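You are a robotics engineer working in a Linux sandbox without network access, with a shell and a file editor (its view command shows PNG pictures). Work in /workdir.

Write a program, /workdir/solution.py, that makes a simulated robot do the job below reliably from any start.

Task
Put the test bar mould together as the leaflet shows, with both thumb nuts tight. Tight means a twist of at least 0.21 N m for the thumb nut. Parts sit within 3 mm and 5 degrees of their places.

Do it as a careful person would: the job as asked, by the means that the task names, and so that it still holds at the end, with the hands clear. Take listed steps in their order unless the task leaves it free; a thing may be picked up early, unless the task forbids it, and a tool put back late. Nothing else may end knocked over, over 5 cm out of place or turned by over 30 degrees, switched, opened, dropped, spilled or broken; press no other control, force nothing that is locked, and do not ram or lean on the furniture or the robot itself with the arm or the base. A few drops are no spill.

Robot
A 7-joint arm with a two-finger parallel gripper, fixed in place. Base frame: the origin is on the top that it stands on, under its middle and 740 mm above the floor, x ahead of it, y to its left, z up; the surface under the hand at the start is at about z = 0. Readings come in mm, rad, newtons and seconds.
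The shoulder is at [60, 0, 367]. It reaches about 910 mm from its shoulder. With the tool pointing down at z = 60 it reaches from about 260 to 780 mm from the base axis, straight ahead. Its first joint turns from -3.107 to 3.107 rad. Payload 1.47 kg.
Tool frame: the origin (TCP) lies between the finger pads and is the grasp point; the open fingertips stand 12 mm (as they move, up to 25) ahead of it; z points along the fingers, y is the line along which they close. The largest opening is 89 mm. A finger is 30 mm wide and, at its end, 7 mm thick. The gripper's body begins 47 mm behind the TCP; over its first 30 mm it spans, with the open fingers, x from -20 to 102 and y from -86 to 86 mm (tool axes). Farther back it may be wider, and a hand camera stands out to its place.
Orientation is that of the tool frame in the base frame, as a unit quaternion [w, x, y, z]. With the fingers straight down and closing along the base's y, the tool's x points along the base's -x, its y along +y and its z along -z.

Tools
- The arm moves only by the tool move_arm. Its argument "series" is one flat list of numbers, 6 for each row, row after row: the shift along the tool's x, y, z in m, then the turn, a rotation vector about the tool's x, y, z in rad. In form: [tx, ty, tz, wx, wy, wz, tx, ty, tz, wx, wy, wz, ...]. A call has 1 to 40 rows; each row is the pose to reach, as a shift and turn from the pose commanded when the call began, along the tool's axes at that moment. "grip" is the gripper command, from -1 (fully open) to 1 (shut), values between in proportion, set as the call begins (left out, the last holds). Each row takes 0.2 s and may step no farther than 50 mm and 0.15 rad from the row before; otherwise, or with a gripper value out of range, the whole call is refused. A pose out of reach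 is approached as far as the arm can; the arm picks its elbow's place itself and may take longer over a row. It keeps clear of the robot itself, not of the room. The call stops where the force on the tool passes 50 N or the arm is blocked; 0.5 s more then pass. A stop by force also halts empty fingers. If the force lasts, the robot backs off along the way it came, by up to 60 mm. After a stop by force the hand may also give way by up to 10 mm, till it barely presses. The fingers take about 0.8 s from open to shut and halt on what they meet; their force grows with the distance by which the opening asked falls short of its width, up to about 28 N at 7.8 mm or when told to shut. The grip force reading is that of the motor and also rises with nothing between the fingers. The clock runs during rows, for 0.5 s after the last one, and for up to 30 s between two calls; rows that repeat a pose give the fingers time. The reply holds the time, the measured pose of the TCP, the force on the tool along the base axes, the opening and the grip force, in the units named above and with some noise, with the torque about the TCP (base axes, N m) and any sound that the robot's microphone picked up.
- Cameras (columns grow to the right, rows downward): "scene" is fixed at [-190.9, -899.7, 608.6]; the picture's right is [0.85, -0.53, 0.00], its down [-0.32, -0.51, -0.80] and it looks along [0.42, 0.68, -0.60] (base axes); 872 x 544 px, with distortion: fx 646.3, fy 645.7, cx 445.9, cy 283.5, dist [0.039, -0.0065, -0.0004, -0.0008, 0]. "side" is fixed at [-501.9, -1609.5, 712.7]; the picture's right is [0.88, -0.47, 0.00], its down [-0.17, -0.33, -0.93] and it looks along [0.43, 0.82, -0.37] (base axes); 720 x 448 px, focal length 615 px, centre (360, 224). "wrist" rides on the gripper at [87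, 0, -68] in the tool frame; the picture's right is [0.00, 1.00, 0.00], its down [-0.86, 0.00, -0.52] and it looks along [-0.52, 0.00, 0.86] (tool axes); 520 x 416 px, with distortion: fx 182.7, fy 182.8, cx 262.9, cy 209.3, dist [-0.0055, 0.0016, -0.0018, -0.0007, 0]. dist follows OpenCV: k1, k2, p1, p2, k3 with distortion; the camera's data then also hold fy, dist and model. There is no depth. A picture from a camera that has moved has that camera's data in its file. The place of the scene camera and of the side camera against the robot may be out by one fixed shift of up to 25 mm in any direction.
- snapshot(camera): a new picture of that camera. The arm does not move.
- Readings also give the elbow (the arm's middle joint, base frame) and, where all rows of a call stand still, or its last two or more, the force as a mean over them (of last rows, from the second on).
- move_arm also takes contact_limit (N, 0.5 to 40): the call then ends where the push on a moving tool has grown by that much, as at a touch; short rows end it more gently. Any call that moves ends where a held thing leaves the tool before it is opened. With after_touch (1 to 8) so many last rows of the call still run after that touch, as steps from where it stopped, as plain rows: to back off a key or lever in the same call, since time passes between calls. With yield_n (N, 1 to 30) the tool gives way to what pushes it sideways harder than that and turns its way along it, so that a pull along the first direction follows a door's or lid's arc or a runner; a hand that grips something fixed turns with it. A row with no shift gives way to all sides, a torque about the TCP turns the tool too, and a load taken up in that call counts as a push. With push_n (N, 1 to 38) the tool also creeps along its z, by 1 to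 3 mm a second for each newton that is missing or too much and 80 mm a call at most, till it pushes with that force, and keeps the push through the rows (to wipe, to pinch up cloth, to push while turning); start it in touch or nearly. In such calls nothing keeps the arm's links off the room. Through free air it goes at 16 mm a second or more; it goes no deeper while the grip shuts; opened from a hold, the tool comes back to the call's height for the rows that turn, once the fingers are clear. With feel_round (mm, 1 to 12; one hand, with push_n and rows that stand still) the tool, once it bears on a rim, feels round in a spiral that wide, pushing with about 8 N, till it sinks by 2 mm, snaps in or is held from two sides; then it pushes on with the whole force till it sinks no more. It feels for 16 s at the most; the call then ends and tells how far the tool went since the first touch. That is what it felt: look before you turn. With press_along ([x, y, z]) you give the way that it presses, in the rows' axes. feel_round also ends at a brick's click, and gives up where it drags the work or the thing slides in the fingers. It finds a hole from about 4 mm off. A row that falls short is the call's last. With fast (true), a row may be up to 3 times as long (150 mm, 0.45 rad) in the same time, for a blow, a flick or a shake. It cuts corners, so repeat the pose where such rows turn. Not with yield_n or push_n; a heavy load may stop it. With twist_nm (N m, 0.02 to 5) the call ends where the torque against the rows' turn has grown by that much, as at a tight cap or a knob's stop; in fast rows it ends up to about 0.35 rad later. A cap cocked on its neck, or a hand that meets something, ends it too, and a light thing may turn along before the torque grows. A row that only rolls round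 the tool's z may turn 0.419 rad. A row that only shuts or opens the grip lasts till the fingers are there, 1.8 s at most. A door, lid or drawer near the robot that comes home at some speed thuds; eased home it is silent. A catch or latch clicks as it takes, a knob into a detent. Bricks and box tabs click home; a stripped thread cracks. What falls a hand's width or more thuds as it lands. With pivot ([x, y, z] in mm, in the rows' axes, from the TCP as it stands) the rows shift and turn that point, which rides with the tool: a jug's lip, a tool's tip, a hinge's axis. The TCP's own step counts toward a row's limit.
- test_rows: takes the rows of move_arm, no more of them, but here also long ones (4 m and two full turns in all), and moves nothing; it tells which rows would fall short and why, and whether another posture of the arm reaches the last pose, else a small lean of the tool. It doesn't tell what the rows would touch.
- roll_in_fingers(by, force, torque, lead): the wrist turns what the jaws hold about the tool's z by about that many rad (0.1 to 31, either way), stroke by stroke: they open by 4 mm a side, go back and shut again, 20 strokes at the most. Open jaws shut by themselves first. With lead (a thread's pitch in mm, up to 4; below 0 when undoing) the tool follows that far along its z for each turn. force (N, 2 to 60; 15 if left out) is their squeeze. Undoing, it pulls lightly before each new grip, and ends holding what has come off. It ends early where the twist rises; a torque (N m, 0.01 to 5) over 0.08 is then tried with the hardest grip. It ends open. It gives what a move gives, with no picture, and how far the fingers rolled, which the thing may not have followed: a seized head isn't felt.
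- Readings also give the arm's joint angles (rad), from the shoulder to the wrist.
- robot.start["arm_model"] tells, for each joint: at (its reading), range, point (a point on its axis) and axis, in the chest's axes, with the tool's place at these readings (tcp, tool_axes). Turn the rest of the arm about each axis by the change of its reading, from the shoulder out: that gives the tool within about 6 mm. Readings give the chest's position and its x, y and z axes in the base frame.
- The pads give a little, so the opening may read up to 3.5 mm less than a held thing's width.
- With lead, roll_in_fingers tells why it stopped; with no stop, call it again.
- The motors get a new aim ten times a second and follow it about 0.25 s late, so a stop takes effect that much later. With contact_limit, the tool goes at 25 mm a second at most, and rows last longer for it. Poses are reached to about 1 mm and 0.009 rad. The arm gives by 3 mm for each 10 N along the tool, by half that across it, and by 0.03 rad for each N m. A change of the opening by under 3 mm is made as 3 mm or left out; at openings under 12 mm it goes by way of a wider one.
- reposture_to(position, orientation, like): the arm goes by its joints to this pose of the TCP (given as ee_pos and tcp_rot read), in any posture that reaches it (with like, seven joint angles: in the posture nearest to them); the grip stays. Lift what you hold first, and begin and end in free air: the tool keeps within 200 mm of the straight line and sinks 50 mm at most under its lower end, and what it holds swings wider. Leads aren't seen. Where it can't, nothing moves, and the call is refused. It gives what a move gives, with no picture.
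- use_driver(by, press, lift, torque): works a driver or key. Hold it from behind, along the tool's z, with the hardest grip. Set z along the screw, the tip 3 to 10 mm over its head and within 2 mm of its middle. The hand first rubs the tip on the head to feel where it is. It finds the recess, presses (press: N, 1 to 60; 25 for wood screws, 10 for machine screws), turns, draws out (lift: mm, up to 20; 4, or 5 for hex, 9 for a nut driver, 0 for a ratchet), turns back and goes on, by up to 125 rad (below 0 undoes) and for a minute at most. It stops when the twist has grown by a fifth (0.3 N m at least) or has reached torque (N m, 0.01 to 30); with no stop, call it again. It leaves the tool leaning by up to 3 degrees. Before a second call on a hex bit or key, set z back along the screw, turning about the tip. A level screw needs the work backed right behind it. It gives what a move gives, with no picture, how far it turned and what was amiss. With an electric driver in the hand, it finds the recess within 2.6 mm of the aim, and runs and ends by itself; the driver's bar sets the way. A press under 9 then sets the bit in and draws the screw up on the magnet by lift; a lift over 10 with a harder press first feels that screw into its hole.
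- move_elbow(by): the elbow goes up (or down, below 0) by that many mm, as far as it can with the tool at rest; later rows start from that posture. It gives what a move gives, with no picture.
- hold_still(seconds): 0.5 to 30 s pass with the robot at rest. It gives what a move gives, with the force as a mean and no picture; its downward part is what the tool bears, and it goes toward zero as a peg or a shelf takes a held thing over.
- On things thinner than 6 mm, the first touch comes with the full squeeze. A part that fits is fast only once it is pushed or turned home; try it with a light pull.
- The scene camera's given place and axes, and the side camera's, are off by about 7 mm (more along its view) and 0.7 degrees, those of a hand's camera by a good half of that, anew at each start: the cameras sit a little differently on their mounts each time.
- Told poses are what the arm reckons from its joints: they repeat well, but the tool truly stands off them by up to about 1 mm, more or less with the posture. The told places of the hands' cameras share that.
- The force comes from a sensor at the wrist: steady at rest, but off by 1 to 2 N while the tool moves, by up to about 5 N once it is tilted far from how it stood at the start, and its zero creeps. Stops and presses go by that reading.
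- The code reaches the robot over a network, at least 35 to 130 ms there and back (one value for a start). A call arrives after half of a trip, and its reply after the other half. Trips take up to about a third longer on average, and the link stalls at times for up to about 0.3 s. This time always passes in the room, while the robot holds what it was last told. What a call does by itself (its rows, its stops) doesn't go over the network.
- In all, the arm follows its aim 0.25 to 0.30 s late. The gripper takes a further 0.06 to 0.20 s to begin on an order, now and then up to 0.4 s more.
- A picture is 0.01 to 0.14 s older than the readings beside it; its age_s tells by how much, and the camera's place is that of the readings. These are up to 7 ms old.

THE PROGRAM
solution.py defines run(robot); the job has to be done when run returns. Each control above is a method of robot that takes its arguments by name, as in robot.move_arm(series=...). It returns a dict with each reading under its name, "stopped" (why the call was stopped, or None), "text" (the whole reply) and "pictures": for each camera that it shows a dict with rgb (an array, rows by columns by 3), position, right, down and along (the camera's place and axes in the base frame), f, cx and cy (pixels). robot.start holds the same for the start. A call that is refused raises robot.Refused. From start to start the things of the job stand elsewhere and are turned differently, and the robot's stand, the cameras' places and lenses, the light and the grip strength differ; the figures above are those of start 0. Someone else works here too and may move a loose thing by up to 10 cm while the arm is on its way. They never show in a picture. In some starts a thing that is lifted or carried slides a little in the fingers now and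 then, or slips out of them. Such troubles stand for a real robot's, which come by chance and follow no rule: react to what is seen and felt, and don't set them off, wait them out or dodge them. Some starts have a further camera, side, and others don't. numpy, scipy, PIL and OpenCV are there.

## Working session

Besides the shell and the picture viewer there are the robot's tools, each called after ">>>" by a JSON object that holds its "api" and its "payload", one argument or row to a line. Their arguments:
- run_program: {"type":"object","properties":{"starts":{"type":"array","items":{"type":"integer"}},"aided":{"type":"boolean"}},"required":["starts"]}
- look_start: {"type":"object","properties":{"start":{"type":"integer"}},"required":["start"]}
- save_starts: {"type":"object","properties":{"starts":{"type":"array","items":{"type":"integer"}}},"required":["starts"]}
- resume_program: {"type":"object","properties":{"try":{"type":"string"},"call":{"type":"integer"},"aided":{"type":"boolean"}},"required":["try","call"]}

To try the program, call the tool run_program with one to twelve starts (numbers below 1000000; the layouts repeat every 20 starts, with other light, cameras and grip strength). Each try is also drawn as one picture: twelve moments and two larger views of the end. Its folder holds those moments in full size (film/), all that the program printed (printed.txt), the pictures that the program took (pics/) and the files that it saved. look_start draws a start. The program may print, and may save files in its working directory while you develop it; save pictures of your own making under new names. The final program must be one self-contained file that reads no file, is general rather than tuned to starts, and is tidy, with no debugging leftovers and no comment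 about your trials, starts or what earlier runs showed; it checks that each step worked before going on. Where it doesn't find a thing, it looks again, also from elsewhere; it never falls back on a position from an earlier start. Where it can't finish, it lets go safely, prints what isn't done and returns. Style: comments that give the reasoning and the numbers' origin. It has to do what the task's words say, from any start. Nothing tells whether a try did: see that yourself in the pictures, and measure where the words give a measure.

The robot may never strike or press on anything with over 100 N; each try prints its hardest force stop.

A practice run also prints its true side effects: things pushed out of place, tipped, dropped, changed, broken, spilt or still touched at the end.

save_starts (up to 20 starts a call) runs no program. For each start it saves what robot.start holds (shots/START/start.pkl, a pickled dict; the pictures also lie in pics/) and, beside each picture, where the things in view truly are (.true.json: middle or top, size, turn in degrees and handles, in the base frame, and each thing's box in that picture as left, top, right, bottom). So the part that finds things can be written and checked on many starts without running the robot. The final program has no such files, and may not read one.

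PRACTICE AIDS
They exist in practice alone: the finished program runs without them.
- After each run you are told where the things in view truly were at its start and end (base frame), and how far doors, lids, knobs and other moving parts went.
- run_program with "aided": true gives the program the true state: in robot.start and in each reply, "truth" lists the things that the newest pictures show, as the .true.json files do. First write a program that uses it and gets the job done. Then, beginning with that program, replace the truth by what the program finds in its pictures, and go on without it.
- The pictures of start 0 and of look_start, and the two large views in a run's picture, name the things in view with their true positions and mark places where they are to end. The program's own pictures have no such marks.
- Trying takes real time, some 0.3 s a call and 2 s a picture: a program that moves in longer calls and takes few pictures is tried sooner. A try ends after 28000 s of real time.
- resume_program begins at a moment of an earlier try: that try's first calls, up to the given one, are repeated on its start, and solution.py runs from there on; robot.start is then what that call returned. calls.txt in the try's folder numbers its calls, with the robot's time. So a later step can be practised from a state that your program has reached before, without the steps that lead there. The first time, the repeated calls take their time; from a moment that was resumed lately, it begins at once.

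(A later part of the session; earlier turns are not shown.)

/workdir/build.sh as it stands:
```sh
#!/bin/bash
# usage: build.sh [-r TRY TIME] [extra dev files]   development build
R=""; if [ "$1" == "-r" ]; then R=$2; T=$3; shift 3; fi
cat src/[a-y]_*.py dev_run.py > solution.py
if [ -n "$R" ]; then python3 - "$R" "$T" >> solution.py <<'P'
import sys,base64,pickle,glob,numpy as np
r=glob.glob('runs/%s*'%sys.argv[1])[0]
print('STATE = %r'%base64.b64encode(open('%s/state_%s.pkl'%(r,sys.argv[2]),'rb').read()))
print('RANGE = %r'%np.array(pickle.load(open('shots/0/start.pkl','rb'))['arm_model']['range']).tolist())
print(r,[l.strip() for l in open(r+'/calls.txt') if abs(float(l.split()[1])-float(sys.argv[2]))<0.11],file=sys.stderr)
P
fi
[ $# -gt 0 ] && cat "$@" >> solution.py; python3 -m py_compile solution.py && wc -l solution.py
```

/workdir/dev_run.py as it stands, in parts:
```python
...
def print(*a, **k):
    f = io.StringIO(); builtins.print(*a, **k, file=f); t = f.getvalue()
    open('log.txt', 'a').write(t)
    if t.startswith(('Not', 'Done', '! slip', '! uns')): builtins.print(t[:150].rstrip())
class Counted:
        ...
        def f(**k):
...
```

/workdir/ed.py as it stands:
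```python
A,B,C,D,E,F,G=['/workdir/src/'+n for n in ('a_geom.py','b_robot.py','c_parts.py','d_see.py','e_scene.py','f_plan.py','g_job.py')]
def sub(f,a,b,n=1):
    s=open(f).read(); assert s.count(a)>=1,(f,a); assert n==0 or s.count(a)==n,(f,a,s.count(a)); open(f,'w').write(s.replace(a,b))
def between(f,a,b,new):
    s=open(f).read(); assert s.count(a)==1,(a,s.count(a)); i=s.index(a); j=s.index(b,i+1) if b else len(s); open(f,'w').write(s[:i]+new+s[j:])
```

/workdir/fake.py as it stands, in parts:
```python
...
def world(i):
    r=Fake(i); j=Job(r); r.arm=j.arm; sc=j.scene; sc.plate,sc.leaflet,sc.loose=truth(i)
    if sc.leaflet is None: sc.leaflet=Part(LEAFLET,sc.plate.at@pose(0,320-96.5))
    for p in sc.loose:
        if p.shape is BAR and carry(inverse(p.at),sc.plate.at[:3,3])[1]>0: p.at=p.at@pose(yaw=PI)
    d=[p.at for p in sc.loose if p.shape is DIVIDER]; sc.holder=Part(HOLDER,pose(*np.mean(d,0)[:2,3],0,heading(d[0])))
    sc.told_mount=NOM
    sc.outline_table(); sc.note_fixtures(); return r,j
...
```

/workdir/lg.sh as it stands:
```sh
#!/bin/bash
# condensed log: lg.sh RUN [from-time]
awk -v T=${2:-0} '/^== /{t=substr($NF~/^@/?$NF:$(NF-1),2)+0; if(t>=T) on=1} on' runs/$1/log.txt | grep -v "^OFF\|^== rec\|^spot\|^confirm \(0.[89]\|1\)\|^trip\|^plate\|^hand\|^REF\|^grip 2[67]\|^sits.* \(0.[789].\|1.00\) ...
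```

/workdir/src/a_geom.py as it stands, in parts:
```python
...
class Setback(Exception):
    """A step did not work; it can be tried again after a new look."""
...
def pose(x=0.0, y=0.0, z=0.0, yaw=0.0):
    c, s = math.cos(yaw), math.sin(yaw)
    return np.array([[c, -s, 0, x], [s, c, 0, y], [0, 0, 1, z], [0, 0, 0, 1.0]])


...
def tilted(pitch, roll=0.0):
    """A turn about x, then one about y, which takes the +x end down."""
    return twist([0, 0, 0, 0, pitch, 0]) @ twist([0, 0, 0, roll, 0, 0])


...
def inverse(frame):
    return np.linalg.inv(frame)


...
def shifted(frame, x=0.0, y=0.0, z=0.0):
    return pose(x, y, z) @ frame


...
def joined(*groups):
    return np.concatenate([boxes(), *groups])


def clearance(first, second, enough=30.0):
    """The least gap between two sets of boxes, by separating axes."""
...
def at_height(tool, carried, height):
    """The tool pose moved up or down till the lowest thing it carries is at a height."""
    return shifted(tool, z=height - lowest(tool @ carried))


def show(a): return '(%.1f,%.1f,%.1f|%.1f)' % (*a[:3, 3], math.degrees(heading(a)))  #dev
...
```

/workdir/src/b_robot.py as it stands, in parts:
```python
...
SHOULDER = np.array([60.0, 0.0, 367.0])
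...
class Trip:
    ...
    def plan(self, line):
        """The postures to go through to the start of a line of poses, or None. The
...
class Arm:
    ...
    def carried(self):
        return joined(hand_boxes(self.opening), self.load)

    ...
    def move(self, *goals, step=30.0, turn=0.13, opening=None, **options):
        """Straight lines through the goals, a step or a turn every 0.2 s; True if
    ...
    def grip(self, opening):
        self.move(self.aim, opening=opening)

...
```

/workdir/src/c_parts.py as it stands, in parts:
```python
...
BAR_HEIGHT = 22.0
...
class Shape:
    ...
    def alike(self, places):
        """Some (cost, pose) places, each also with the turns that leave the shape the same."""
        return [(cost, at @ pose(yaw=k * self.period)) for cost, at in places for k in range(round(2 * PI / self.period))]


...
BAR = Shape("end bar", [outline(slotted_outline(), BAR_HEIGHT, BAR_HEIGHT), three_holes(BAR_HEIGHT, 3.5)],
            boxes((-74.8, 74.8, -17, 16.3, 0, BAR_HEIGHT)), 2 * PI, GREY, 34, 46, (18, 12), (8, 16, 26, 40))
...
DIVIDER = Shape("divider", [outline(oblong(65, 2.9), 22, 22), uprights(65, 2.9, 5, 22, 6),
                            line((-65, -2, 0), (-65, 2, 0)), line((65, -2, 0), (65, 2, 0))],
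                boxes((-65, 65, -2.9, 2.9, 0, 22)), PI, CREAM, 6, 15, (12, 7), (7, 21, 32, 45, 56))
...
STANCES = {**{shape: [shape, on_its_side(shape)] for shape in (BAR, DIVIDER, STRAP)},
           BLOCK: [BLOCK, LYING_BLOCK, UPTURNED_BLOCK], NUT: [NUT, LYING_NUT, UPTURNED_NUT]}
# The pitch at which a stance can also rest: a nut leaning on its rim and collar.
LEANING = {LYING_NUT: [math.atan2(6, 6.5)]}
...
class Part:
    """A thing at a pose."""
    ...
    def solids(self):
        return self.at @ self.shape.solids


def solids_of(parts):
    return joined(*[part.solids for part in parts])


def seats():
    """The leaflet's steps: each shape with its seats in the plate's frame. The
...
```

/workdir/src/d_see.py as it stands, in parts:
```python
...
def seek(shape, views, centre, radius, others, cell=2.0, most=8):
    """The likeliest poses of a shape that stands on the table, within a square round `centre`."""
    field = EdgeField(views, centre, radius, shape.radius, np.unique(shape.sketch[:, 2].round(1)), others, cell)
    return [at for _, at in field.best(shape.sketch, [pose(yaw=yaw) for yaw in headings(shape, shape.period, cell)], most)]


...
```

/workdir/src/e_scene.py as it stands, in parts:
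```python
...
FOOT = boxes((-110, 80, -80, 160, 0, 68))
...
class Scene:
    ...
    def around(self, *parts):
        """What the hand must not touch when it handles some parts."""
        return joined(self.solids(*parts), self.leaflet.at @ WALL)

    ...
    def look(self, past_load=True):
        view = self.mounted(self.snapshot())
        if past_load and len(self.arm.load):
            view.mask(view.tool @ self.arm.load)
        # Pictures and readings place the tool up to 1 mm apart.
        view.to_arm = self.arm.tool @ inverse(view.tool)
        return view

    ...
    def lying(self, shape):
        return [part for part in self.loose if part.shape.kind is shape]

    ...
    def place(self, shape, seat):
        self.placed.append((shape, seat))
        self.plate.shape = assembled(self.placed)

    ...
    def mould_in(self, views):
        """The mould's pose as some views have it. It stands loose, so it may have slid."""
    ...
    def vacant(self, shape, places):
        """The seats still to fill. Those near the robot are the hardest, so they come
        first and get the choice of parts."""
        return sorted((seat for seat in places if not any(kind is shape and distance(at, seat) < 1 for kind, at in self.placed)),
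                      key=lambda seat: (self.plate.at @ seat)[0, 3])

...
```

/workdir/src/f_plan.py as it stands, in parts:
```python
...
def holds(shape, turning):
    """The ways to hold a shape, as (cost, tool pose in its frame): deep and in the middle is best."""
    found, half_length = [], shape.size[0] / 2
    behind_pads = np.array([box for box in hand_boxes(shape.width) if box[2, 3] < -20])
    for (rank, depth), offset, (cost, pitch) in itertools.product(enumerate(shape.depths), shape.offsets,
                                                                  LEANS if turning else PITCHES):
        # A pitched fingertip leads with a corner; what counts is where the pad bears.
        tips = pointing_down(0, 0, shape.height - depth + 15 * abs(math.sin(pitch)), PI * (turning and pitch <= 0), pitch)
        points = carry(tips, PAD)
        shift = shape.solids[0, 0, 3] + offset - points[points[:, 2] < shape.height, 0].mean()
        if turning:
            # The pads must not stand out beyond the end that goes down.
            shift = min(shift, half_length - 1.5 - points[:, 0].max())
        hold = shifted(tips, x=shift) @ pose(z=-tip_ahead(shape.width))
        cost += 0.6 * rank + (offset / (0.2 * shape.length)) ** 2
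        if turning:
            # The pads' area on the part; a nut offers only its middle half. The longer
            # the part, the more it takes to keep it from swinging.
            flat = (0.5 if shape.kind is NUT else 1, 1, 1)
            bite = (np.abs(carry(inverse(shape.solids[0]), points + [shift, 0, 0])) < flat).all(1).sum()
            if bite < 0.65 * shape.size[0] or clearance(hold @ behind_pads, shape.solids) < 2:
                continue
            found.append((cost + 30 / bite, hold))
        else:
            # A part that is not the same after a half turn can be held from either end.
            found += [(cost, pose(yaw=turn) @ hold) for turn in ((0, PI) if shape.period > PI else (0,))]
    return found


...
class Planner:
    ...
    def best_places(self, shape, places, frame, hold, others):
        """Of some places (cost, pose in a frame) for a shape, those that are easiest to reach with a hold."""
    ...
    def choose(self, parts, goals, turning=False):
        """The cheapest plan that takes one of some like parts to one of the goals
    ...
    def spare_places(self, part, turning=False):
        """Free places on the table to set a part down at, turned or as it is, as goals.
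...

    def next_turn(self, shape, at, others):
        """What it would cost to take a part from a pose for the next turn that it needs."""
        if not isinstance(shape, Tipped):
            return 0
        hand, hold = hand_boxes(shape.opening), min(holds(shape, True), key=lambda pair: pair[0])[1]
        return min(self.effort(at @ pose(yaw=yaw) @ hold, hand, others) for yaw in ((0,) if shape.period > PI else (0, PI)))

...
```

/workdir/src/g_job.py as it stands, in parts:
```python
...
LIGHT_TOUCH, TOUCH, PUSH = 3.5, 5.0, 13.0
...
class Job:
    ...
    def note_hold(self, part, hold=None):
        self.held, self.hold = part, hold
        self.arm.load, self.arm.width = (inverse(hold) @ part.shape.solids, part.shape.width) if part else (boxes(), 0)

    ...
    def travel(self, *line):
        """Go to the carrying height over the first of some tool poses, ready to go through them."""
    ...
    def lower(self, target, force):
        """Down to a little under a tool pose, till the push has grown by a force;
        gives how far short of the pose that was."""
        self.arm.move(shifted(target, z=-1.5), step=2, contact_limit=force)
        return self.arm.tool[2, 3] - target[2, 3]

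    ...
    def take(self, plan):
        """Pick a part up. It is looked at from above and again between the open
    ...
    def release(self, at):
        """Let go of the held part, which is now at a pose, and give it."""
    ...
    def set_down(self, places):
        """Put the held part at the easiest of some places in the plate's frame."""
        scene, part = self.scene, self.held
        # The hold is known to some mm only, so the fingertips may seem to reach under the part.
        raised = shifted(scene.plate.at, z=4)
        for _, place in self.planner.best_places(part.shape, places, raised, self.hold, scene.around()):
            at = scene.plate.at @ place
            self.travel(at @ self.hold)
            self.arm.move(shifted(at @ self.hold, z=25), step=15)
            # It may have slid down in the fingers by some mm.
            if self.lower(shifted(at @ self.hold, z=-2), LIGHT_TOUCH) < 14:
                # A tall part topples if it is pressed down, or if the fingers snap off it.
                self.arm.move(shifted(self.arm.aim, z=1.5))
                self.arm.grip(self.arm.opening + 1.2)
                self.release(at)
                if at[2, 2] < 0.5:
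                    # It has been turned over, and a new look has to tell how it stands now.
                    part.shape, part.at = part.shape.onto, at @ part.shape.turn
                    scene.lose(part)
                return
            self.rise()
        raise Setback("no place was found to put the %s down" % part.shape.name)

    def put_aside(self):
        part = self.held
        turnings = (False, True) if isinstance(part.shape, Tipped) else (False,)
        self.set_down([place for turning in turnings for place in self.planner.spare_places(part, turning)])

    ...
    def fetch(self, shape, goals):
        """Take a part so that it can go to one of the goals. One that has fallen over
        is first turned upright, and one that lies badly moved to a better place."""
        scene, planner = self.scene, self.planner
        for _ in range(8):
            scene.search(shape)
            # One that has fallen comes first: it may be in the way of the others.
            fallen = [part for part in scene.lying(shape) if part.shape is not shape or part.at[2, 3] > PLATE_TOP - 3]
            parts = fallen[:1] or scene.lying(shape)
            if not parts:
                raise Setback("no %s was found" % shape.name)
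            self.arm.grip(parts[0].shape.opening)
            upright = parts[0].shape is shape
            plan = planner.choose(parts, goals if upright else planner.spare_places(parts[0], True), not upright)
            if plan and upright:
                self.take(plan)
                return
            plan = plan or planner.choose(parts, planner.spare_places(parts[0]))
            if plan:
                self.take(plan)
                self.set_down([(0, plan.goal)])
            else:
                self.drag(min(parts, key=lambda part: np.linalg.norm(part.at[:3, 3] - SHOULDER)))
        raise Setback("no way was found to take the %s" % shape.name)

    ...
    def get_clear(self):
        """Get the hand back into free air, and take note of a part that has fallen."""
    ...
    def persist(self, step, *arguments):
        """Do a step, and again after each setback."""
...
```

```bash
cd /workdir && cat > p6.py <<'E'
from ed import *
sub(C,'''# The pitch at which a stance can also rest''','''FLAT_DIVIDER = STANCES[DIVIDER][1]
# The pitch at which a stance can also rest''')
sub(F,'''            # The pads' area on the part; a nut offers only its middle half. The longer
            # the part, the more it takes to keep it from swinging.
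''','''            # The pads' area on the part; a nut offers only its middle half. The longer the
            # part and the farther off its middle, the more it takes to keep it from swinging.
''')
sub(F,'''            if bite < 0.65 * shape.size[0] or clearance(hold @ behind_pads, shape.solids) < 2:''',
'''            if bite < min(0.65 * shape.size[0], 25 + 6 * abs(offset)) or clearance(hold @ behind_pads, shape.solids) < 2:''')
sub(F,'''    def next_turn(self, shape, at, others):''','''    def slots(self, part):
        """The bars' free slots, as goals at which a flat divider stands on end, 4 mm into one."""
        scene, on_end = self.scene, part.shape.onto
        stands = [(0, seat @ pose(end * (DIVIDER.length - on_end.length - 1) / 2))
                  for seat in scene.vacant(DIVIDER, dict(seats())[DIVIDER]) for end in (1, -1)]
        places = [(self.next_turn(on_end, scene.plate.at @ at, scene.around(part)), at) for _, at in stands]
        return [(cost, at @ inverse(part.shape.turn)) for cost, at in on_end.alike(places) if cost < math.inf]

    def next_turn(self, shape, at, others):''')
sub(G,'''    def put_aside(self):''','''    def stand_in_slot(self, goal):
        """Stand a divider on end in a slot. On its 6 mm foot alone, it is apt to fall as the fingers open."""
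        arm, scene, part = self.arm, self.scene, self.held
        self.travel(scene.plate.at @ goal @ self.hold)
        view = scene.look()
        at = view.to_arm @ scene.mould_in([view]) @ goal
        # The camera can't tell how it has slid or swung in this hold, so it is tried to either side.
        for aside in (0, 1.5, -1.5, 3, -3, 4.5, -4.5):
            target = at @ pose(z=aside) @ self.hold
            arm.move(shifted(target, z=BAR_HEIGHT + 8), step=10)
            short = self.lower(target, LIGHT_TOUCH)
            print('slot', aside, '%.1f' % short, arm.force)  #dev
            if short < BAR_HEIGHT / 2:
                self.release(scene.plate.at @ goal).settle()
                return
            arm.move(shifted(arm.aim, z=8))
        raise Setback("the divider did not go into a slot")

    def put_aside(self):''')
sub(G,'''                    part.shape, part.at = part.shape.onto, at @ part.shape.turn
''','''                    part.settle()
''')
sub(C,'''        return self.at @ self.shape.solids

''','''        return self.at @ self.shape.solids

    def settle(self):
        """After a quarter turn, take on the stance that it has led to."""
        self.shape, self.at = self.shape.onto, self.at @ self.shape.turn

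''')
sub(G,'''            upright = parts[0].shape is shape
''','''            plan = parts[0].shape is FLAT_DIVIDER and planner.choose(parts, planner.slots(parts[0]), True)
            if plan:
                self.take(plan)
                self.stand_in_slot(plan.goal)
                continue
            upright = parts[0].shape is shape
''')
E
python3 p6.py && cat > t52.py <<'E'
from fake import *
rg=np.random.default_rng(int(sys.argv[1]))
print([(round(c,1),round(math.asin(h[2,0]),2),h[:3,3].round(1)) for c,h in sorted(holds(FLAT_DIVIDER,True),key=lambda p:p[0])][:12])
n=0
while n<int(sys.argv[2]):
    i=int(rg.integers(20)); r,j=world(i); sc=j.scene; arm=j.arm; S=dict(seats())
    for seat in S[BAR]: sc.loose.remove(sc.lying(BAR)[0]); sc.place(BAR,seat)
    k=rg.integers(5)
    for seat in sc.vacant(DIVIDER,S[DIVIDER])[:k]: sc.loose.remove(sc.lying(DIVIDER)[0]); sc.place(DIVIDER,seat)
    sc.loose.remove(sc.lying(DIVIDER)[0])
    p=sc.plate.at@pose(rg.uniform(-300,300),rg.uniform(-110,110),0,rg.uniform(0,7)); part=Part(FLAT_DIVIDER,p)
    if not(200<np.linalg.norm(p[:2,3]-SHOULDER[:2])<700 and p[0,3]>100) or clearance(part.solids,joined(FOOT,sc.solids()))<1: continue
    n+=1; sc.loose.append(part); t=time.time(); f=io.StringIO(); arm.grip(33); msg=''
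    with contextlib.redirect_stdout(f):
        sl=j.planner.slots(part); plan=j.planner.choose([part],sl,True); msg+='slots %d '%len(sl)
        if plan:
            h=plan.hold; msg+=' %s(p%.2f x%.0f)'%(f.getvalue().split()[1],math.asin(h[2,0]),h[0,3])+show(plan.goal@FLAT_DIVIDER.turn)
            part.at=sc.plate.at@plan.goal; part.settle(); f.truncate(0); f.seek(0)
            p2=j.planner.choose([part],j.planner.spare_places(part,True),True)
            msg+=' then '+(f.getvalue().split()[1]+'(p%.2f z%.0f)'%(math.asin(p2.hold[2,0]),p2.hold[2,3]) if p2 else 'NONE')
        else:
            p2=j.planner.choose([part],j.planner.spare_places(part,True),True); p3=j.planner.choose([part],j.planner.spare_places(part)); msg+='NOPLAN table:%s move:%s'%(bool(p2),bool(p3))
    print(i,k,show(p),msg,'%.0fs'%(time.time()-t),flush=True)
E
timeout 500 python3 t52.py 0 24
```

```text
[(np.float64(0.8), 1.0, array([-11.3,   0. ,  27.1])), (np.float64(1.2), 0.85, array([-8.3,  0. , 28.7])), (np.float64(1.2), 1.12, array([-13.2,   0. ,  25.4])), (np.float64(1.6), -0.57, array([-2.5,  0. , 30.1])), (np.float64(1.7), 0.0, array([ 0.,  0., 26.])), (np.float64(1.7), 0.7, array([-5.2,  0. , 29.8])), (np.float64(1.7), -0.1, array([-0.5,  0. , 27.3])), (np.float64(1.8), 0.0, array([10.,  0., 26.])), (np.float64(1.8), 0.0, array([-10.,   0.,  26.])), (np.float64(1.9), -0.1, array([ 9.5,  0. , 27.3])), (np.float64(1.9), -0.1, array([-10.5,   0. ,  27.3])), (np.float64(2.0), -0.45, array([-0.1,  0. , 30. ]))]
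17 3 (139.0,288.1,0.0|-83.4) slots 8  1.7(p1.00 x-11)(-53.5,26.0,18.0|180.0) then 1.3(p1.00 z76) 14s
15 1 (180.0,-384.2,0.0|159.9) slots 16  2.0(p0.70 x-5)(53.5,52.0,18.0|180.0) then 1.8(p1.00 z76) 14s
11 2 (693.6,-269.2,0.0|7.8) slots 12  1.7(p0.85 x-8)(53.5,-26.0,18.0|0.0) then 1.6(p1.00 z76) 7s
0 1 (268.4,-13.3,0.0|-78.1) slots 16  1.9(p1.00 x-11)(53.5,52.0,18.0|180.0) then 2.3(p1.00 z76) 13s
18 3 (338.8,-547.1,0.0|94.5) slots 8  3.4(p-0.10 x-21)(53.5,26.0,18.0|0.0) then 2.2(p1.00 z76) 23s
15 1 (325.4,5.0,0.0|0.6) slots 16  2.0(p-0.57 x-2)(53.5,26.0,18.0|180.0) then 1.8(p1.00 z76) 15s
15 2 (132.2,-347.9,0.0|56.4) slots 12  1.1(p1.00 x-11)(53.5,52.0,18.0|180.0) then 1.8(p1.00 z76) 9s
12 4 (320.3,-26.1,0.0|-66.2) slots 4  1.2(p1.00 x-11)(53.5,52.0,18.0|180.0) then 1.6(p1.00 z76) 15s
14 1 (323.6,140.4,0.0|-124.2) slots 16  1.3(p1.00 x-11)(53.5,26.0,18.0|180.0) then 1.4(p1.00 z76) 10s
15 2 (346.0,96.6,0.0|139.2) slots 12  2.0(p-0.57 x-2)(53.5,26.0,18.0|180.0) then 1.8(p1.00 z76) 17s
19 1 (607.7,-364.4,0.0|-146.7) slots 16  1.9(p-0.57 x-2)(53.5,-26.0,18.0|0.0) then 1.8(p1.00 z76) 11s
1 2 (301.1,314.1,0.0|-21.8) slots 12  2.1(p0.85 x-8)(-53.5,0.0,18.0|180.0) then 1.4(p1.00 z76) 9s
11 2 (634.6,-253.3,0.0|53.9) slots 12  5.2(p0.00 x-45)(53.5,0.0,18.0|0.0) then 1.5(p1.00 z76) 17s
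15 3 (343.8,32.7,0.0|179.2) slots 8  2.4(p0.70 x-5)(53.5,52.0,18.0|180.0) then 1.8(p1.00 z76) 13s
14 1 (286.6,156.3,0.0|-111.5) slots 16  1.3(p1.00 x-11)(53.5,26.0,18.0|180.0) then 1.4(p1.00 z76) 12s
11 2 (700.0,-268.5,0.0|85.1) slots 12  1.7(p0.85 x-8)(53.5,-26.0,18.0|0.0) then 1.6(p1.00 z76) 9s
5 4 (694.3,-163.5,0.0|-100.1) slots 4  5.8(p0.00 x-45)(-53.5,52.0,18.0|0.0) then 1.3(p1.00 z76) 11s
7 3 (191.8,261.5,0.0|-156.9) slots 8  1.3(p1.00 x-11)(-53.5,52.0,18.0|180.0) then 1.3(p1.00 z76) 10s
15 3 (167.4,-387.3,0.0|-29.9) slots 8  2.0(p0.70 x-5)(53.5,52.0,18.0|180.0) then 1.8(p1.00 z76) 9s
2 4 (212.4,336.4,0.0|99.8) slots 4  1.3(p1.00 x-11)(-53.5,52.0,18.0|180.0) then 1.5(p1.00 z76) 12s
9 0 (334.1,-43.8,0.0|99.6) slots 20  4.8(p-0.10 x-33)(53.5,-52.0,18.0|180.0) then 1.9(p1.00 z76) 12s
12 0 (278.9,-382.7,0.0|173.5) slots 20 NOPLAN table:False move:False 8s
16 0 (222.6,240.3,0.0|61.8) slots 16  1.5(p1.00 x-11)(-53.5,52.0,18.0|180.0) then 1.3(p1.00 z76) 12s
7 3 (281.6,251.6,0.0|52.6) slots 8  1.4(p1.00 x-11)(-53.5,52.0,18.0|180.0) then 1.3(p1.00 z76) 7s
```

```bash
cd /workdir && cat > dev_slot.py <<'E'

def run(robot):
    job = Job(robot); arm, sc, pl = job.arm, job.scene, job.planner; rg = np.random.default_rng(1)
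    seat = sc.vacant(DIVIDER, dict(seats())[DIVIDER])[0]
    for trial in range(5):
        try:
            job.persist(job.fetch, DIVIDER, DIVIDER.alike([(0, seat)]))
            print('FETCHED', trial, job.robot.time); part = job.held
            places = pl.spare_places(part); cost, at = places[rg.integers(len(places))]
            for _, at in pl.best_places(DIVIDER, [places[k] for k in rg.permutation(len(places))[:6]], shifted(sc.plate.at, z=4), job.hold, sc.around()):
                break
            tool = sc.plate.at @ at @ job.hold; job.travel(tool)
            aim = at_height(tool @ tilted(0, rg.choice([-0.5, 0.5])), arm.carried(), 8); back = arm.aim
            arm.move(aim); part.at = arm.tool @ inverse(job.hold); job.note_hold(None); arm.grip(40); arm.move(back); sc.lost.append(part)
        except (Setback, robot.Refused) as e:
            print('TA', e); job.get_clear()
E
./build.sh -r 038_start38 992.4 dev_slot.py
```

```text
2290 solution.pyruns/038_start38 ['601 992.4 s move_arm']
```

>>> {"api": "resume_program", "payload": {
  "try": "038_start38",
  "call": 601,
  "aided": true
}}

```text
start 38: the program crashed; ended at 1583 s after 293 calls; force stops 0; side effects: none; picture: runs/043_start38/film.png
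truly, at the start (base frame, mm): slotted end bar middle [235.0, -92.0, 11.0], turned -96.0 degrees; clamp strap middle [264.0, 77.0, 5.0], turned -95.0 degrees; slotted end bar middle [285.0, 9.0, 11.0], turned -94.0 degrees; clamp strap middle [234.0, 144.0, 5.0], turned -86.0 degrees; divider strip middle [136.0, -499.0, 23.0], turned -79.0 degrees; divider strip middle [168.0, -493.0, 23.0], turned -79.0 degrees; divider strip middle [199.0, -486.0, 23.0], turned -79.0 degrees; divider strip middle [230.0, -480.0, 23.0], turned -79.0 degrees; divider strip middle [262.0, -473.0, 23.0], turned -79.0 degrees; stop block middle [153.0, -601.0, 19.0], turned -89.0 degrees; stop block middle [236.0, -637.0, 19.0], turned -117.0 degrees; stop block middle [193.0, -630.0, 19.0], turned -112.0 degrees; thumb nut middle [179.0, -687.0, 9.0], turned -80.0 degrees; thumb nut middle [377.0, -561.0, 9.0], turned -86.0 degrees; divider holder middle [199.0, -486.0, 10.0], turned -79.0 degrees; mould base plate middle [240.0, -250.0, 33.0], turned -90.0 degrees
truly, at the end (base frame, mm): slotted end bar middle [241.0, -173.0, 29.0], turned 90.0 degrees; clamp strap middle [264.0, 77.0, 5.0], turned -95.0 degrees; slotted end bar middle [241.0, -328.0, 29.0], turned -90.0 degrees; clamp strap middle [234.0, 144.0, 5.0], turned -86.0 degrees; divider strip middle [215.0, -250.0, 29.0], turned -90.0 degrees; divider strip middle [238.0, -304.0, 83.0], turned -180.0 degrees; divider strip middle [439.0, 13.0, 11.0], turned -42.0 degrees; divider strip middle [277.0, -414.0, 10.0], turned -47.0 degrees; divider strip middle [189.0, -251.0, 29.0], turned 90.0 degrees; stop block middle [153.0, -601.0, 19.0], turned -89.0 degrees; stop block middle [236.0, -637.0, 19.0], turned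 -117.0 degrees; stop block middle [193.0, -630.0, 19.0], turned -112.0 degrees; thumb nut middle [179.0, -687.0, 9.0], turned -80.0 degrees; thumb nut middle [377.0, -561.0, 9.0], turned -86.0 degrees; divider holder middle [198.0, -486.0, 10.0], turned -79.0 degrees; mould base plate middle [240.0, -250.0, 33.0], turned -90.0 degrees
"](Robot())
  File "solution.py", line 2281, in run
    job.persist(job.fetch, DIVIDER, DIVIDER.alike([(0, seat)]))
    ~~~~~~~~~~~^^^^^^^^^^^^^^^^^^^^^^^^^^^^^^^^^^^^^^^^^^^^^^^^
  File "solution.py", line 2169, in persist
    return step(*arguments)
  File "solution.py", line 1966, in fetch
    scene.search(shape)
    ~~~~~~~~~~~~^^^^^^^
  File "solution.py", line 1503, in search
    self.follow_up(shape, self.look_from_sides(centre, 300), centre[:2])
    ~~~~~~~~~~~~~~^^^^^^^^^^^^^^^^^^^^^^^^^^^^^^^^^^^^^^^^^^^^^^^^^^^^^^
  File "solution.py", line 1486, in follow_up
    self.add_found(self.recognise(kind, close, place[:2], 40 + kind.radius / 2, Part(kind, pose(*place))))
                   ~~~~~~~~~~~~~~^^^^^^^^^^^^^^^^^^^^^^^^^^^^^^^^^^^^^^^^^^^^^^^^^^^^^^^^^^^^^^^^^^^^^^^^
  File "solution.py", line 2266, in recognise
    R = _recognise(self, kind, views, centre, radius, expected); job = JOB[0]; dump(job, 'rec')
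  File "solution.py", line 1455, in recognise
    rated = rate(Part(shape, at @ mistake) for shape in STANCES[kind] for at in seek_fallen(shape, field, bool(expected))
                 for mistake in [pose(), *MISTAKES.get(shape, [])])
  File "solution.py", line 1447, in rate
    return sorted(((trust * merit, rests, part) for part in guesses
                   for merit, rests in [self.evidence(part, views, others)]), key=lambda entry: -entry[0])
  File "solution.py", line 1448, in <genexpr>
    for merit, rests in [self.evidence(part, views, others)]), key=lambda entry: -entry[0])
                         ~~~~~~~~~~~~~^^^^^^^^^^^^^^^^^^^^^
  File "solution.py", line 1427, in evidence
    if overlap(part.solids, solid) > 0.25 or not right_colour(part, views, others):
                                                 ~~~~~~~~~~~~^^^^^^^^^^^^^^^^^^^^^
  File "solution.py", line 1011, in right_colour
    return all(low < value < high for value, (low, high) in zip(tint(part, views, others), part.shape.colour))
                                                                ~~~~^^^^^^^^^^^^^^^^^^^^^
  File "solution.py", line 1005, in tint
    logs = np.log(np.vstack(colours) + 4.0)
                  ~~~~~~~~~^^^^^^^^^
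    return _nx.concatenate(arrs, 0, dtype=dtype, casting=casting)
           ~~~~~~~~~~~~~~~^^^^^^^^^^^^^^^^^^^^^^^^^^^^^^^^^^^^^^^
ValueError: need at least one array to concatenate
```

```bash
cd /workdir && W=200 ./lg.sh 043_start38 | head -80; cat src/d_see.py | sed -n 170,215p
```

```text
  true [([500, -29, 3], 133, 90)] found [500. -29.   3.]
plan 1.9 divider on its side (499.6,-28.7,0.0|-47.3) [-11.25 0 -27.11|0 1.000 0] (53.5,49.0,83.0|90.0) 0
grip 21.8 [ 0.1 -1.  -0.5] [1.02 -0.64 -1.12|0.003 0.001 -0.004]
slot 0 0.1 [ 0.5 -0.5 -0.3]
plan 1.6 divider on end (291.3,-303.0,18.0|89.9) [-19.37 0 -75.95|0 1.000 0] (-209.8,210.2,11.0|48.4) 0
grip 6.1 [ 0.3 -0.2 -0.4] [0.64 -0.17 0.18|-0.008 0.001 0.007]
recognise divider [450.  25.] 3 [('96', 'divider', '0.99', '[449.78 25.87 -0.37|0 -0 1.564]')]
  true [([450, 26, 11], 90, 0)] found [450.  26.  11.]
plan 2.3 divider (166.7,-492.2,11.5|-78.6) [-5.98 0 -41.64|0 -0.150 0] (0.0,0.0,18.0|0.0) 0
grip 6.1 [ 0.3 -0.5 -0.3] [0.39 0.74 -0.35|-0.003 0.004 -0.002]
FETCHED 0 1163.9
recognise divider [ 355. -277.] 3 [('45', 'ts side', '0.99', '[366.35 -274.96 -0.84|0 -0 1.639]')]
  true [([367, -275, 3], -86, 90)] found [ 366. -275.    3.]
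plan 1.9 divider on its side (366.3,-275.0,0.0|93.9) [-2.49 0 -30.11|-0.883 -0 -3.015] (53.5,-3.0,83.0|90.0) 0
grip 21.8 [ 0.1 -0.3  0. ] [-0.35 -0.22 -0.41|-0.002 -0.001 -0]
slot 0 0.1 [ 0.3 -0.2 -0.1]
plan 2.9 divider on end (239.3,-302.9,18.0|89.9) [-19.37 0 -75.95|0 1.000 0] (-39.7,135.5,11.0|48.4) 0
confirm 0.55 14 [-2.87 -0.15 -0.00|0 -0 0.007] 2
lost divider on end (239.3,-302.9,18.0|89.9) 0.55 14
TA: a part is no longer where it was
== setback @1244.0 
recognise divider [ 239. -303.] 3 []
  true [([238, -304, 83], -180, 90), ([198, -486, 10], -79, 0)] found []
recognise divider [ 239. -303.] 3 []
  true [([238, -304, 83], -180, 90), ([198, -486, 10], -79, 0)] found []
recognise divider [ 239. -249.] 3 []
  true [([238, -304, 83], -180, 90), ([198, -486, 10], -79, 0)] found []
recognise divider [240. 101.] 3 [('22', 'divider', '0.97', '[-89.29 350.15 -2.76|-0 -0 1.590]'), ('21', 'divider', '0.93', '[-82.50 352.24 0.83|-0 -0 1.565]')]
  true [([238, -304, 83], -180, 90)] found [-89. 350.  11.]
glimpse divider [-89. 350.  11.]
recognise divider [-89. 350.] 3 []
  true [([238, -304, 83], -180, 90)] found []
recognise divider [ 239. -599.] 3 []
  true [([238, -304, 83], -180, 90), ([198, -486, 10], -79, 0)] found []
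plan 2.3 divider (449.8,25.9,0.0|89.6) [-5.98 0 -41.64|0 -0.150 0] (0.0,0.0,18.0|0.0) 0
grip 6.1 [ 0.3 -1.  -0.8] [0.24 -0.45 -0.32|0.001 -0 0.005]
FETCHED 1 1404.6
recognise divider [ 239. -303.] 3 []
  true [([238, -304, 83], -180, 90), ([439, 13, 11], -42, 0), ([198, -486, 10], -79, 0)] found []
recognise divider [ 239. -303.] 3 [('44', 'divider', '0.96', '[439.17 15.38 -2.53|-0 0 2.398]')]
  true [([238, -304, 83], -180, 90), ([439, 13, 11], -42, 0), ([198, -486, 10], -79, 0)] found [439.  15.  11.]
glimpse divider [439.  15.  11.]
recognise divider [439.  15.] 3 [('68', 'divider', '0.95', '[438.74 12.42 -0.74|-0 0 2.404]')]
  true [([238, -304, 83], -180, 90), ([439, 13, 11], -42, 0)] found [439.  12.  11.]
recognise divider [437.  10.] 3 []
  true [([238, -304, 83], -180, 90)] found []
recognise divider [437.  10.] 3 []
  true [([238, -304, 83], -180, 90)] found []
recognise divider [ 239. -249.] 3 []
  true [([238, -304, 83], -180, 90), ([198, -486, 10], -79, 0)] found []
recognise divider [240. 101.] 3 []
  true [([238, -304, 83], -180, 90)] found []
recognise divider [ 239. -599.] 3 [('19', 'ts side', '0.91', '[484.34 -922.39 2.79|0 -0 3.131]'), ('17', 'ts side', '0.90', '[465.61 -922.80 2.55|0 -0 3.139]')]
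  true [([238, -304, 83], -180, 90), ([198, -486, 10], -79, 0)] found [ 484. -922.    3.]
glimpse divider [ 484. -922.    3.]
joints [-1.25  0.28  0.02  2.09 -0.22  0.51 -2.63]
joints [-1.25  0.28  0.02  2.09 -0.22  0.51 -2.63]
joints [-1.25  0.28  0.02  2.09 -0.22  0.51 -2.63]
joints [-1.25  0.28  0.02  2.09 -0.22  0.51 -2.63]
joints [-1.25  0.28  0.02  2.09 -0.22  0.51 -2.63]
joints [-1.25  0.28  0.02  2.09 -0.22  0.51 -2.63]
joints [-1.25  0.28  0.02  2.09 -0.22  0.51 -2.63]
joints [-1.25  0.28  0.02  2.09 -0.22  0.51 -2.63]
joints [-1.25  0.28  0.02  2.09 -0.22  0.51 -2.63]
joints [-1.25  0.28  0.02  2.09 -0.22  0.51 -2.63]
joints [-1.25  0.28  0.02  2.09 -0.22  0.51 -2.63]
joints [-1.25  0.28  0.02  2.09 -0.22  0.51 -2.63]
joints [-1.25  0.28  0.02  2.09 -0.22  0.51 -2.63]
joints [-1.25  0.28  0.02  2.09 -0.22  0.51 -2.63]
joints [-1.25  0.28  0.02  2.09 -0.22  0.51 -2.63]
joints [-1.25  0.28  0.02  2.09 -0.22  0.51 -2.63]
joints [-1.25  0.28  0.02  2.09 -0.22  0.51 -2.63]
joints [-1.25  0.28  0.02  2.09 -0.22  0.51 -2.63]
    if part.shape.colour not in VIVID:
        return 0
    on, around = (sum(int((view.patches & view.silhouette(part.solids, margin)).sum()) for view in views) for margin in (2, 15))
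    return 1 - on / (around + 20)


def splashes(views, centre, radius, others):
    """The places within a square, on the table or the mould, at which some views
    agree that a small thing has their vivid colour; the two clearest."""
    ticks, found = np.arange(-radius, radius, 4.0), []
    for z in (10, 30, 55):
        grid, seen, coloured = np.stack(np.meshgrid(centre[0] + ticks, centre[1] + ticks, z), -1)[:, :, 0], 0.5, 0
        for view in views:
            pixels = view.pixels(grid)
            sees = view.sample(view.clear, pixels) > 0
            sees[sees] = ~hidden(view.eye[:3, 3], grid[sees], others)
            seen, coloured = seen + sees, coloured + sees * view.sample(view.patches, pixels)
        score = cv2.blur(coloured / seen, (4, 4)) - cv2.blur(coloured / seen, (25, 25))
        found.append(np.c_[grid[score > 0.35], score[score > 0.35]])
    found = np.vstack(found)
    return thinned(found[:, :3], -found[:, 3], 80, 2)[0]


def tint(part, views, others):
    """How much redder, bluer and lighter than the table round it a part's top is."""
    top = carry(part.solids[0], ring(0, 0, 1, 0.6, 8)[:, :3])
    # A part over the table's level may lie on the mould, which hides the table near it.
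    table = ring(*part.at[:2, 3], 0, part.shape.length / 2 + (45 if part.at[2, 3] < 14 else 110), 24)[:, :3]
    medians = []
    for points in (top, table):
        colours = []
        for view in views:
            pixels = view.pixels(points)[None]
            seen = (view.sample(view.clear, pixels)[0] > 0) & ~hidden(view.eye[:3, 3], points, others)
            colours.append(view.sample(view.rgb, pixels)[0, seen])
        logs = np.log(np.vstack(colours) + 4.0)
        medians.append(np.median(np.c_[logs[:, ::2] - logs[:, 1:2], logs[:, 1]], 0) if len(logs) else np.full(3, np.nan))
    return medians[0] - medians[1]


def right_colour(part, views, others):
    return all(low < value < high for value, (low, high) in zip(tint(part, views, others), part.shape.colour))


def fit(parts, views, spread, others, reaches=(4, 2.5, 1.5, 1.5), mount=None):
    """Move the parts till their edges lie on those in the views (robust
```

View /workdir/runs/043_start38/film.png

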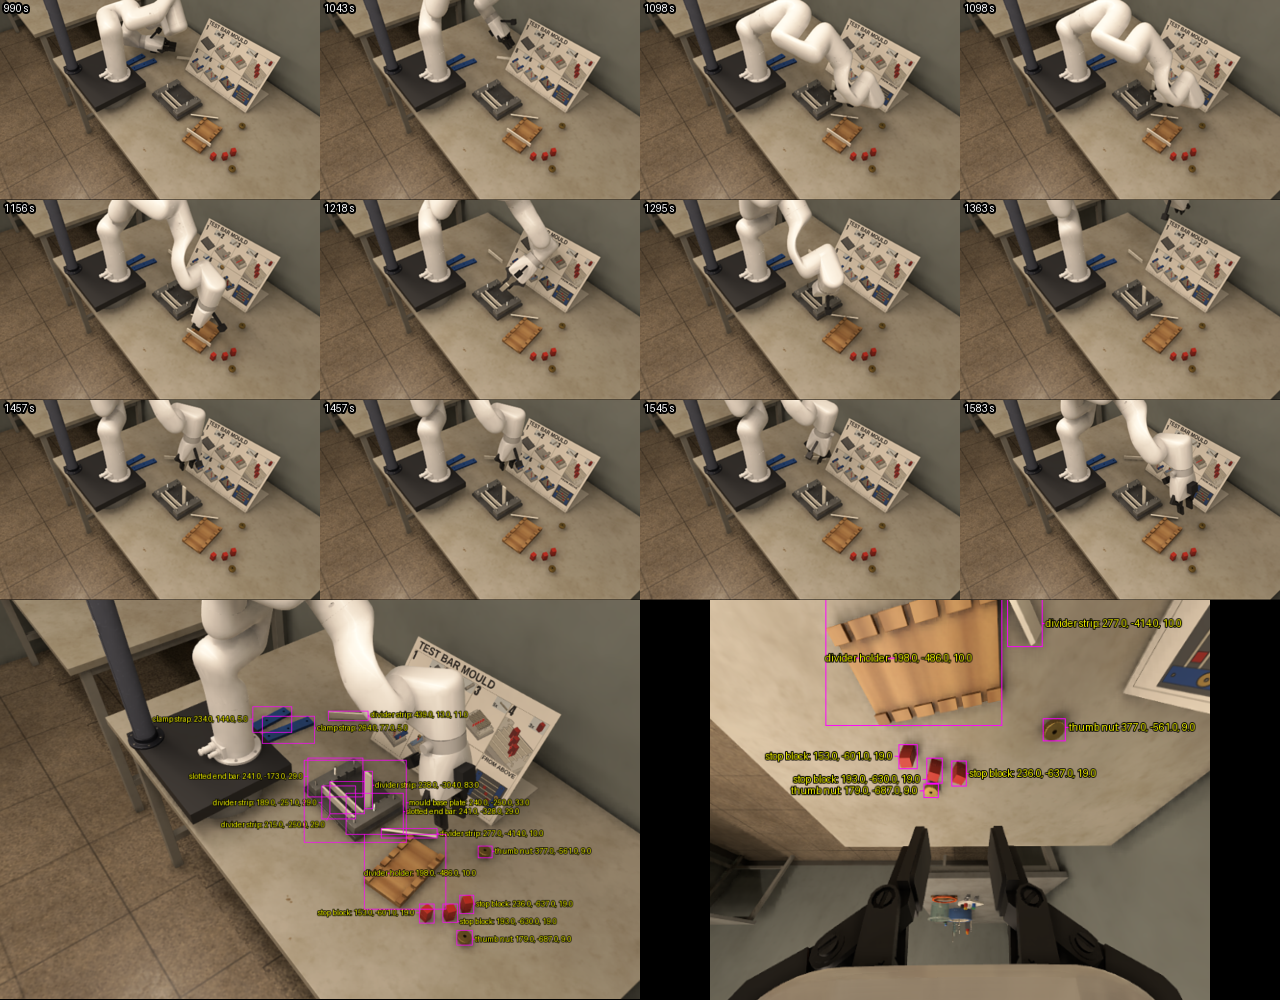

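```bash
cd /workdir && cat t41.py; grep -n "confirm\|^==" runs/043_start38/log.txt | head -20; grep snapshot runs/043_start38/calls.txt | awk '{print NR, $0}' | tail -62 | head -30
```

```text
from t26 import *
def rec(run,t):
    run='runs/'+run; S=state(run,t); sc=scene_of(S); k,n,c,r,e,T=pickle.load(open('%s/rec_%.1f.pkl'%(run,t),'rb'))
    i=pic_index(run,t+0.11); V=[st_view(run,S,j,S['opening']) for j in range(i-n,i)]
    kind=SH[k]; T={tuple(t['centre']):t for X in T for t in X if kind.name.split()[-1] in t['name']}
    known=[carry(p.at,[0,0,kind.height/2]) for p in sc.loose]+[carry(sc.plate.at@a,[0,0,kind.height/2]) for _,a in sc.placed]
    T=[t for c_,t in T.items() if min([np.linalg.norm(k-c_) for k in known],default=99)>5]
    return sc,kind,V,c,r,e and Part(SH[e[0]],e[1]),T
if __name__=='__main__':
    rows=[]
    for a in sys.argv[1:]:
        run,t=a.split('@'); sc,kind,V,c,r,e,T=rec(run,float(t)); print(a,[(t['centre'],t['yaw'],t.get('tilt')) for t in T],[v.eye[:3,3].round() for v in V])
        R=debug(sc,kind,V,c,r,4)
        rows.append(sheet(V,R[:1],sc,T[0]['centre'] if T else (*c,20),50,4))
    cv2.imwrite('v/a.png',np.vstack(rows))
2:== rec @1014.1 
6:confirm 1.00 74 [-0.84 -0.14 0.00|-0.000 -0.000 0.001] 1
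7:confirm 1.00 64 [1.15 -0.10 -0.55|-0.000 0.001 -0.003] 1
14:confirm 1.00 18 [-0.78 -0.78 -0.00|0.000 -0.000 0.001] 2
15:confirm 0.83 61 [0.43 -0.07 -0.72|0.002 -0.001 0.007] 2
22:== rec @1133.2 
26:confirm 1.00 76 [-0.22 -0.03 0.00|-0.000 -0.000 -0.001] 6
27:confirm 0.97 73 [-0.19 0.10 -0.41|-0.001 0.002 0.001] 6
31:== rec @1183.4 
34:confirm 1.00 74 [-0.29 0.46 -0.00|0.000 -0.000 0.001] 2
35:confirm 0.87 74 [0.77 -0.00 -0.70|0.000 -0.000 0.000] 2
41:confirm 0.55 14 [-2.87 -0.15 -0.00|0.000 -0.000 0.007] 2
44:== setback @1244.0 
46:== rec @1269.0 
49:== rec @1269.0 
52:== rec @1301.6 
55:== rec @1321.5 
59:== rec @1345.1 
64:== rec @1375.8 
67:confirm 1.00 77 [-0.00 -0.12 -0.00|0.000 0.000 0.001] 2
75 533 885.1 s snapshot
76 536 889.3 s snapshot
77 565 929.8 s snapshot
78 569 936.2 s snapshot
79 571 938.6 s snapshot
80 578 957.6 s snapshot
81 581 962.1 s snapshot
82 613 1005.8 s snapshot
83 617 1010.8 s snapshot
84 620 1014.2 s snapshot
85 632 1044.3 s snapshot
86 635 1048.5 s snapshot
87 651 1068.5 s snapshot
88 668 1092.3 s snapshot
89 671 1097.8 s snapshot
90 692 1126.1 s snapshot
91 695 1130.2 s snapshot
92 698 1133.3 s snapshot
93 705 1156.5 s snapshot
94 708 1160.7 s snapshot
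95 722 1176.3 s snapshot
96 725 1180.9 s snapshot
97 727 1183.5 s snapshot
98 733 1204.8 s snapshot
99 736 1209.0 s snapshot
100 747 1220.8 s snapshot
101 757 1244.2 s snapshot
102 766 1254.5 s snapshot
103 770 1260.0 s snapshot
104 777 1269.1 s snapshot
```

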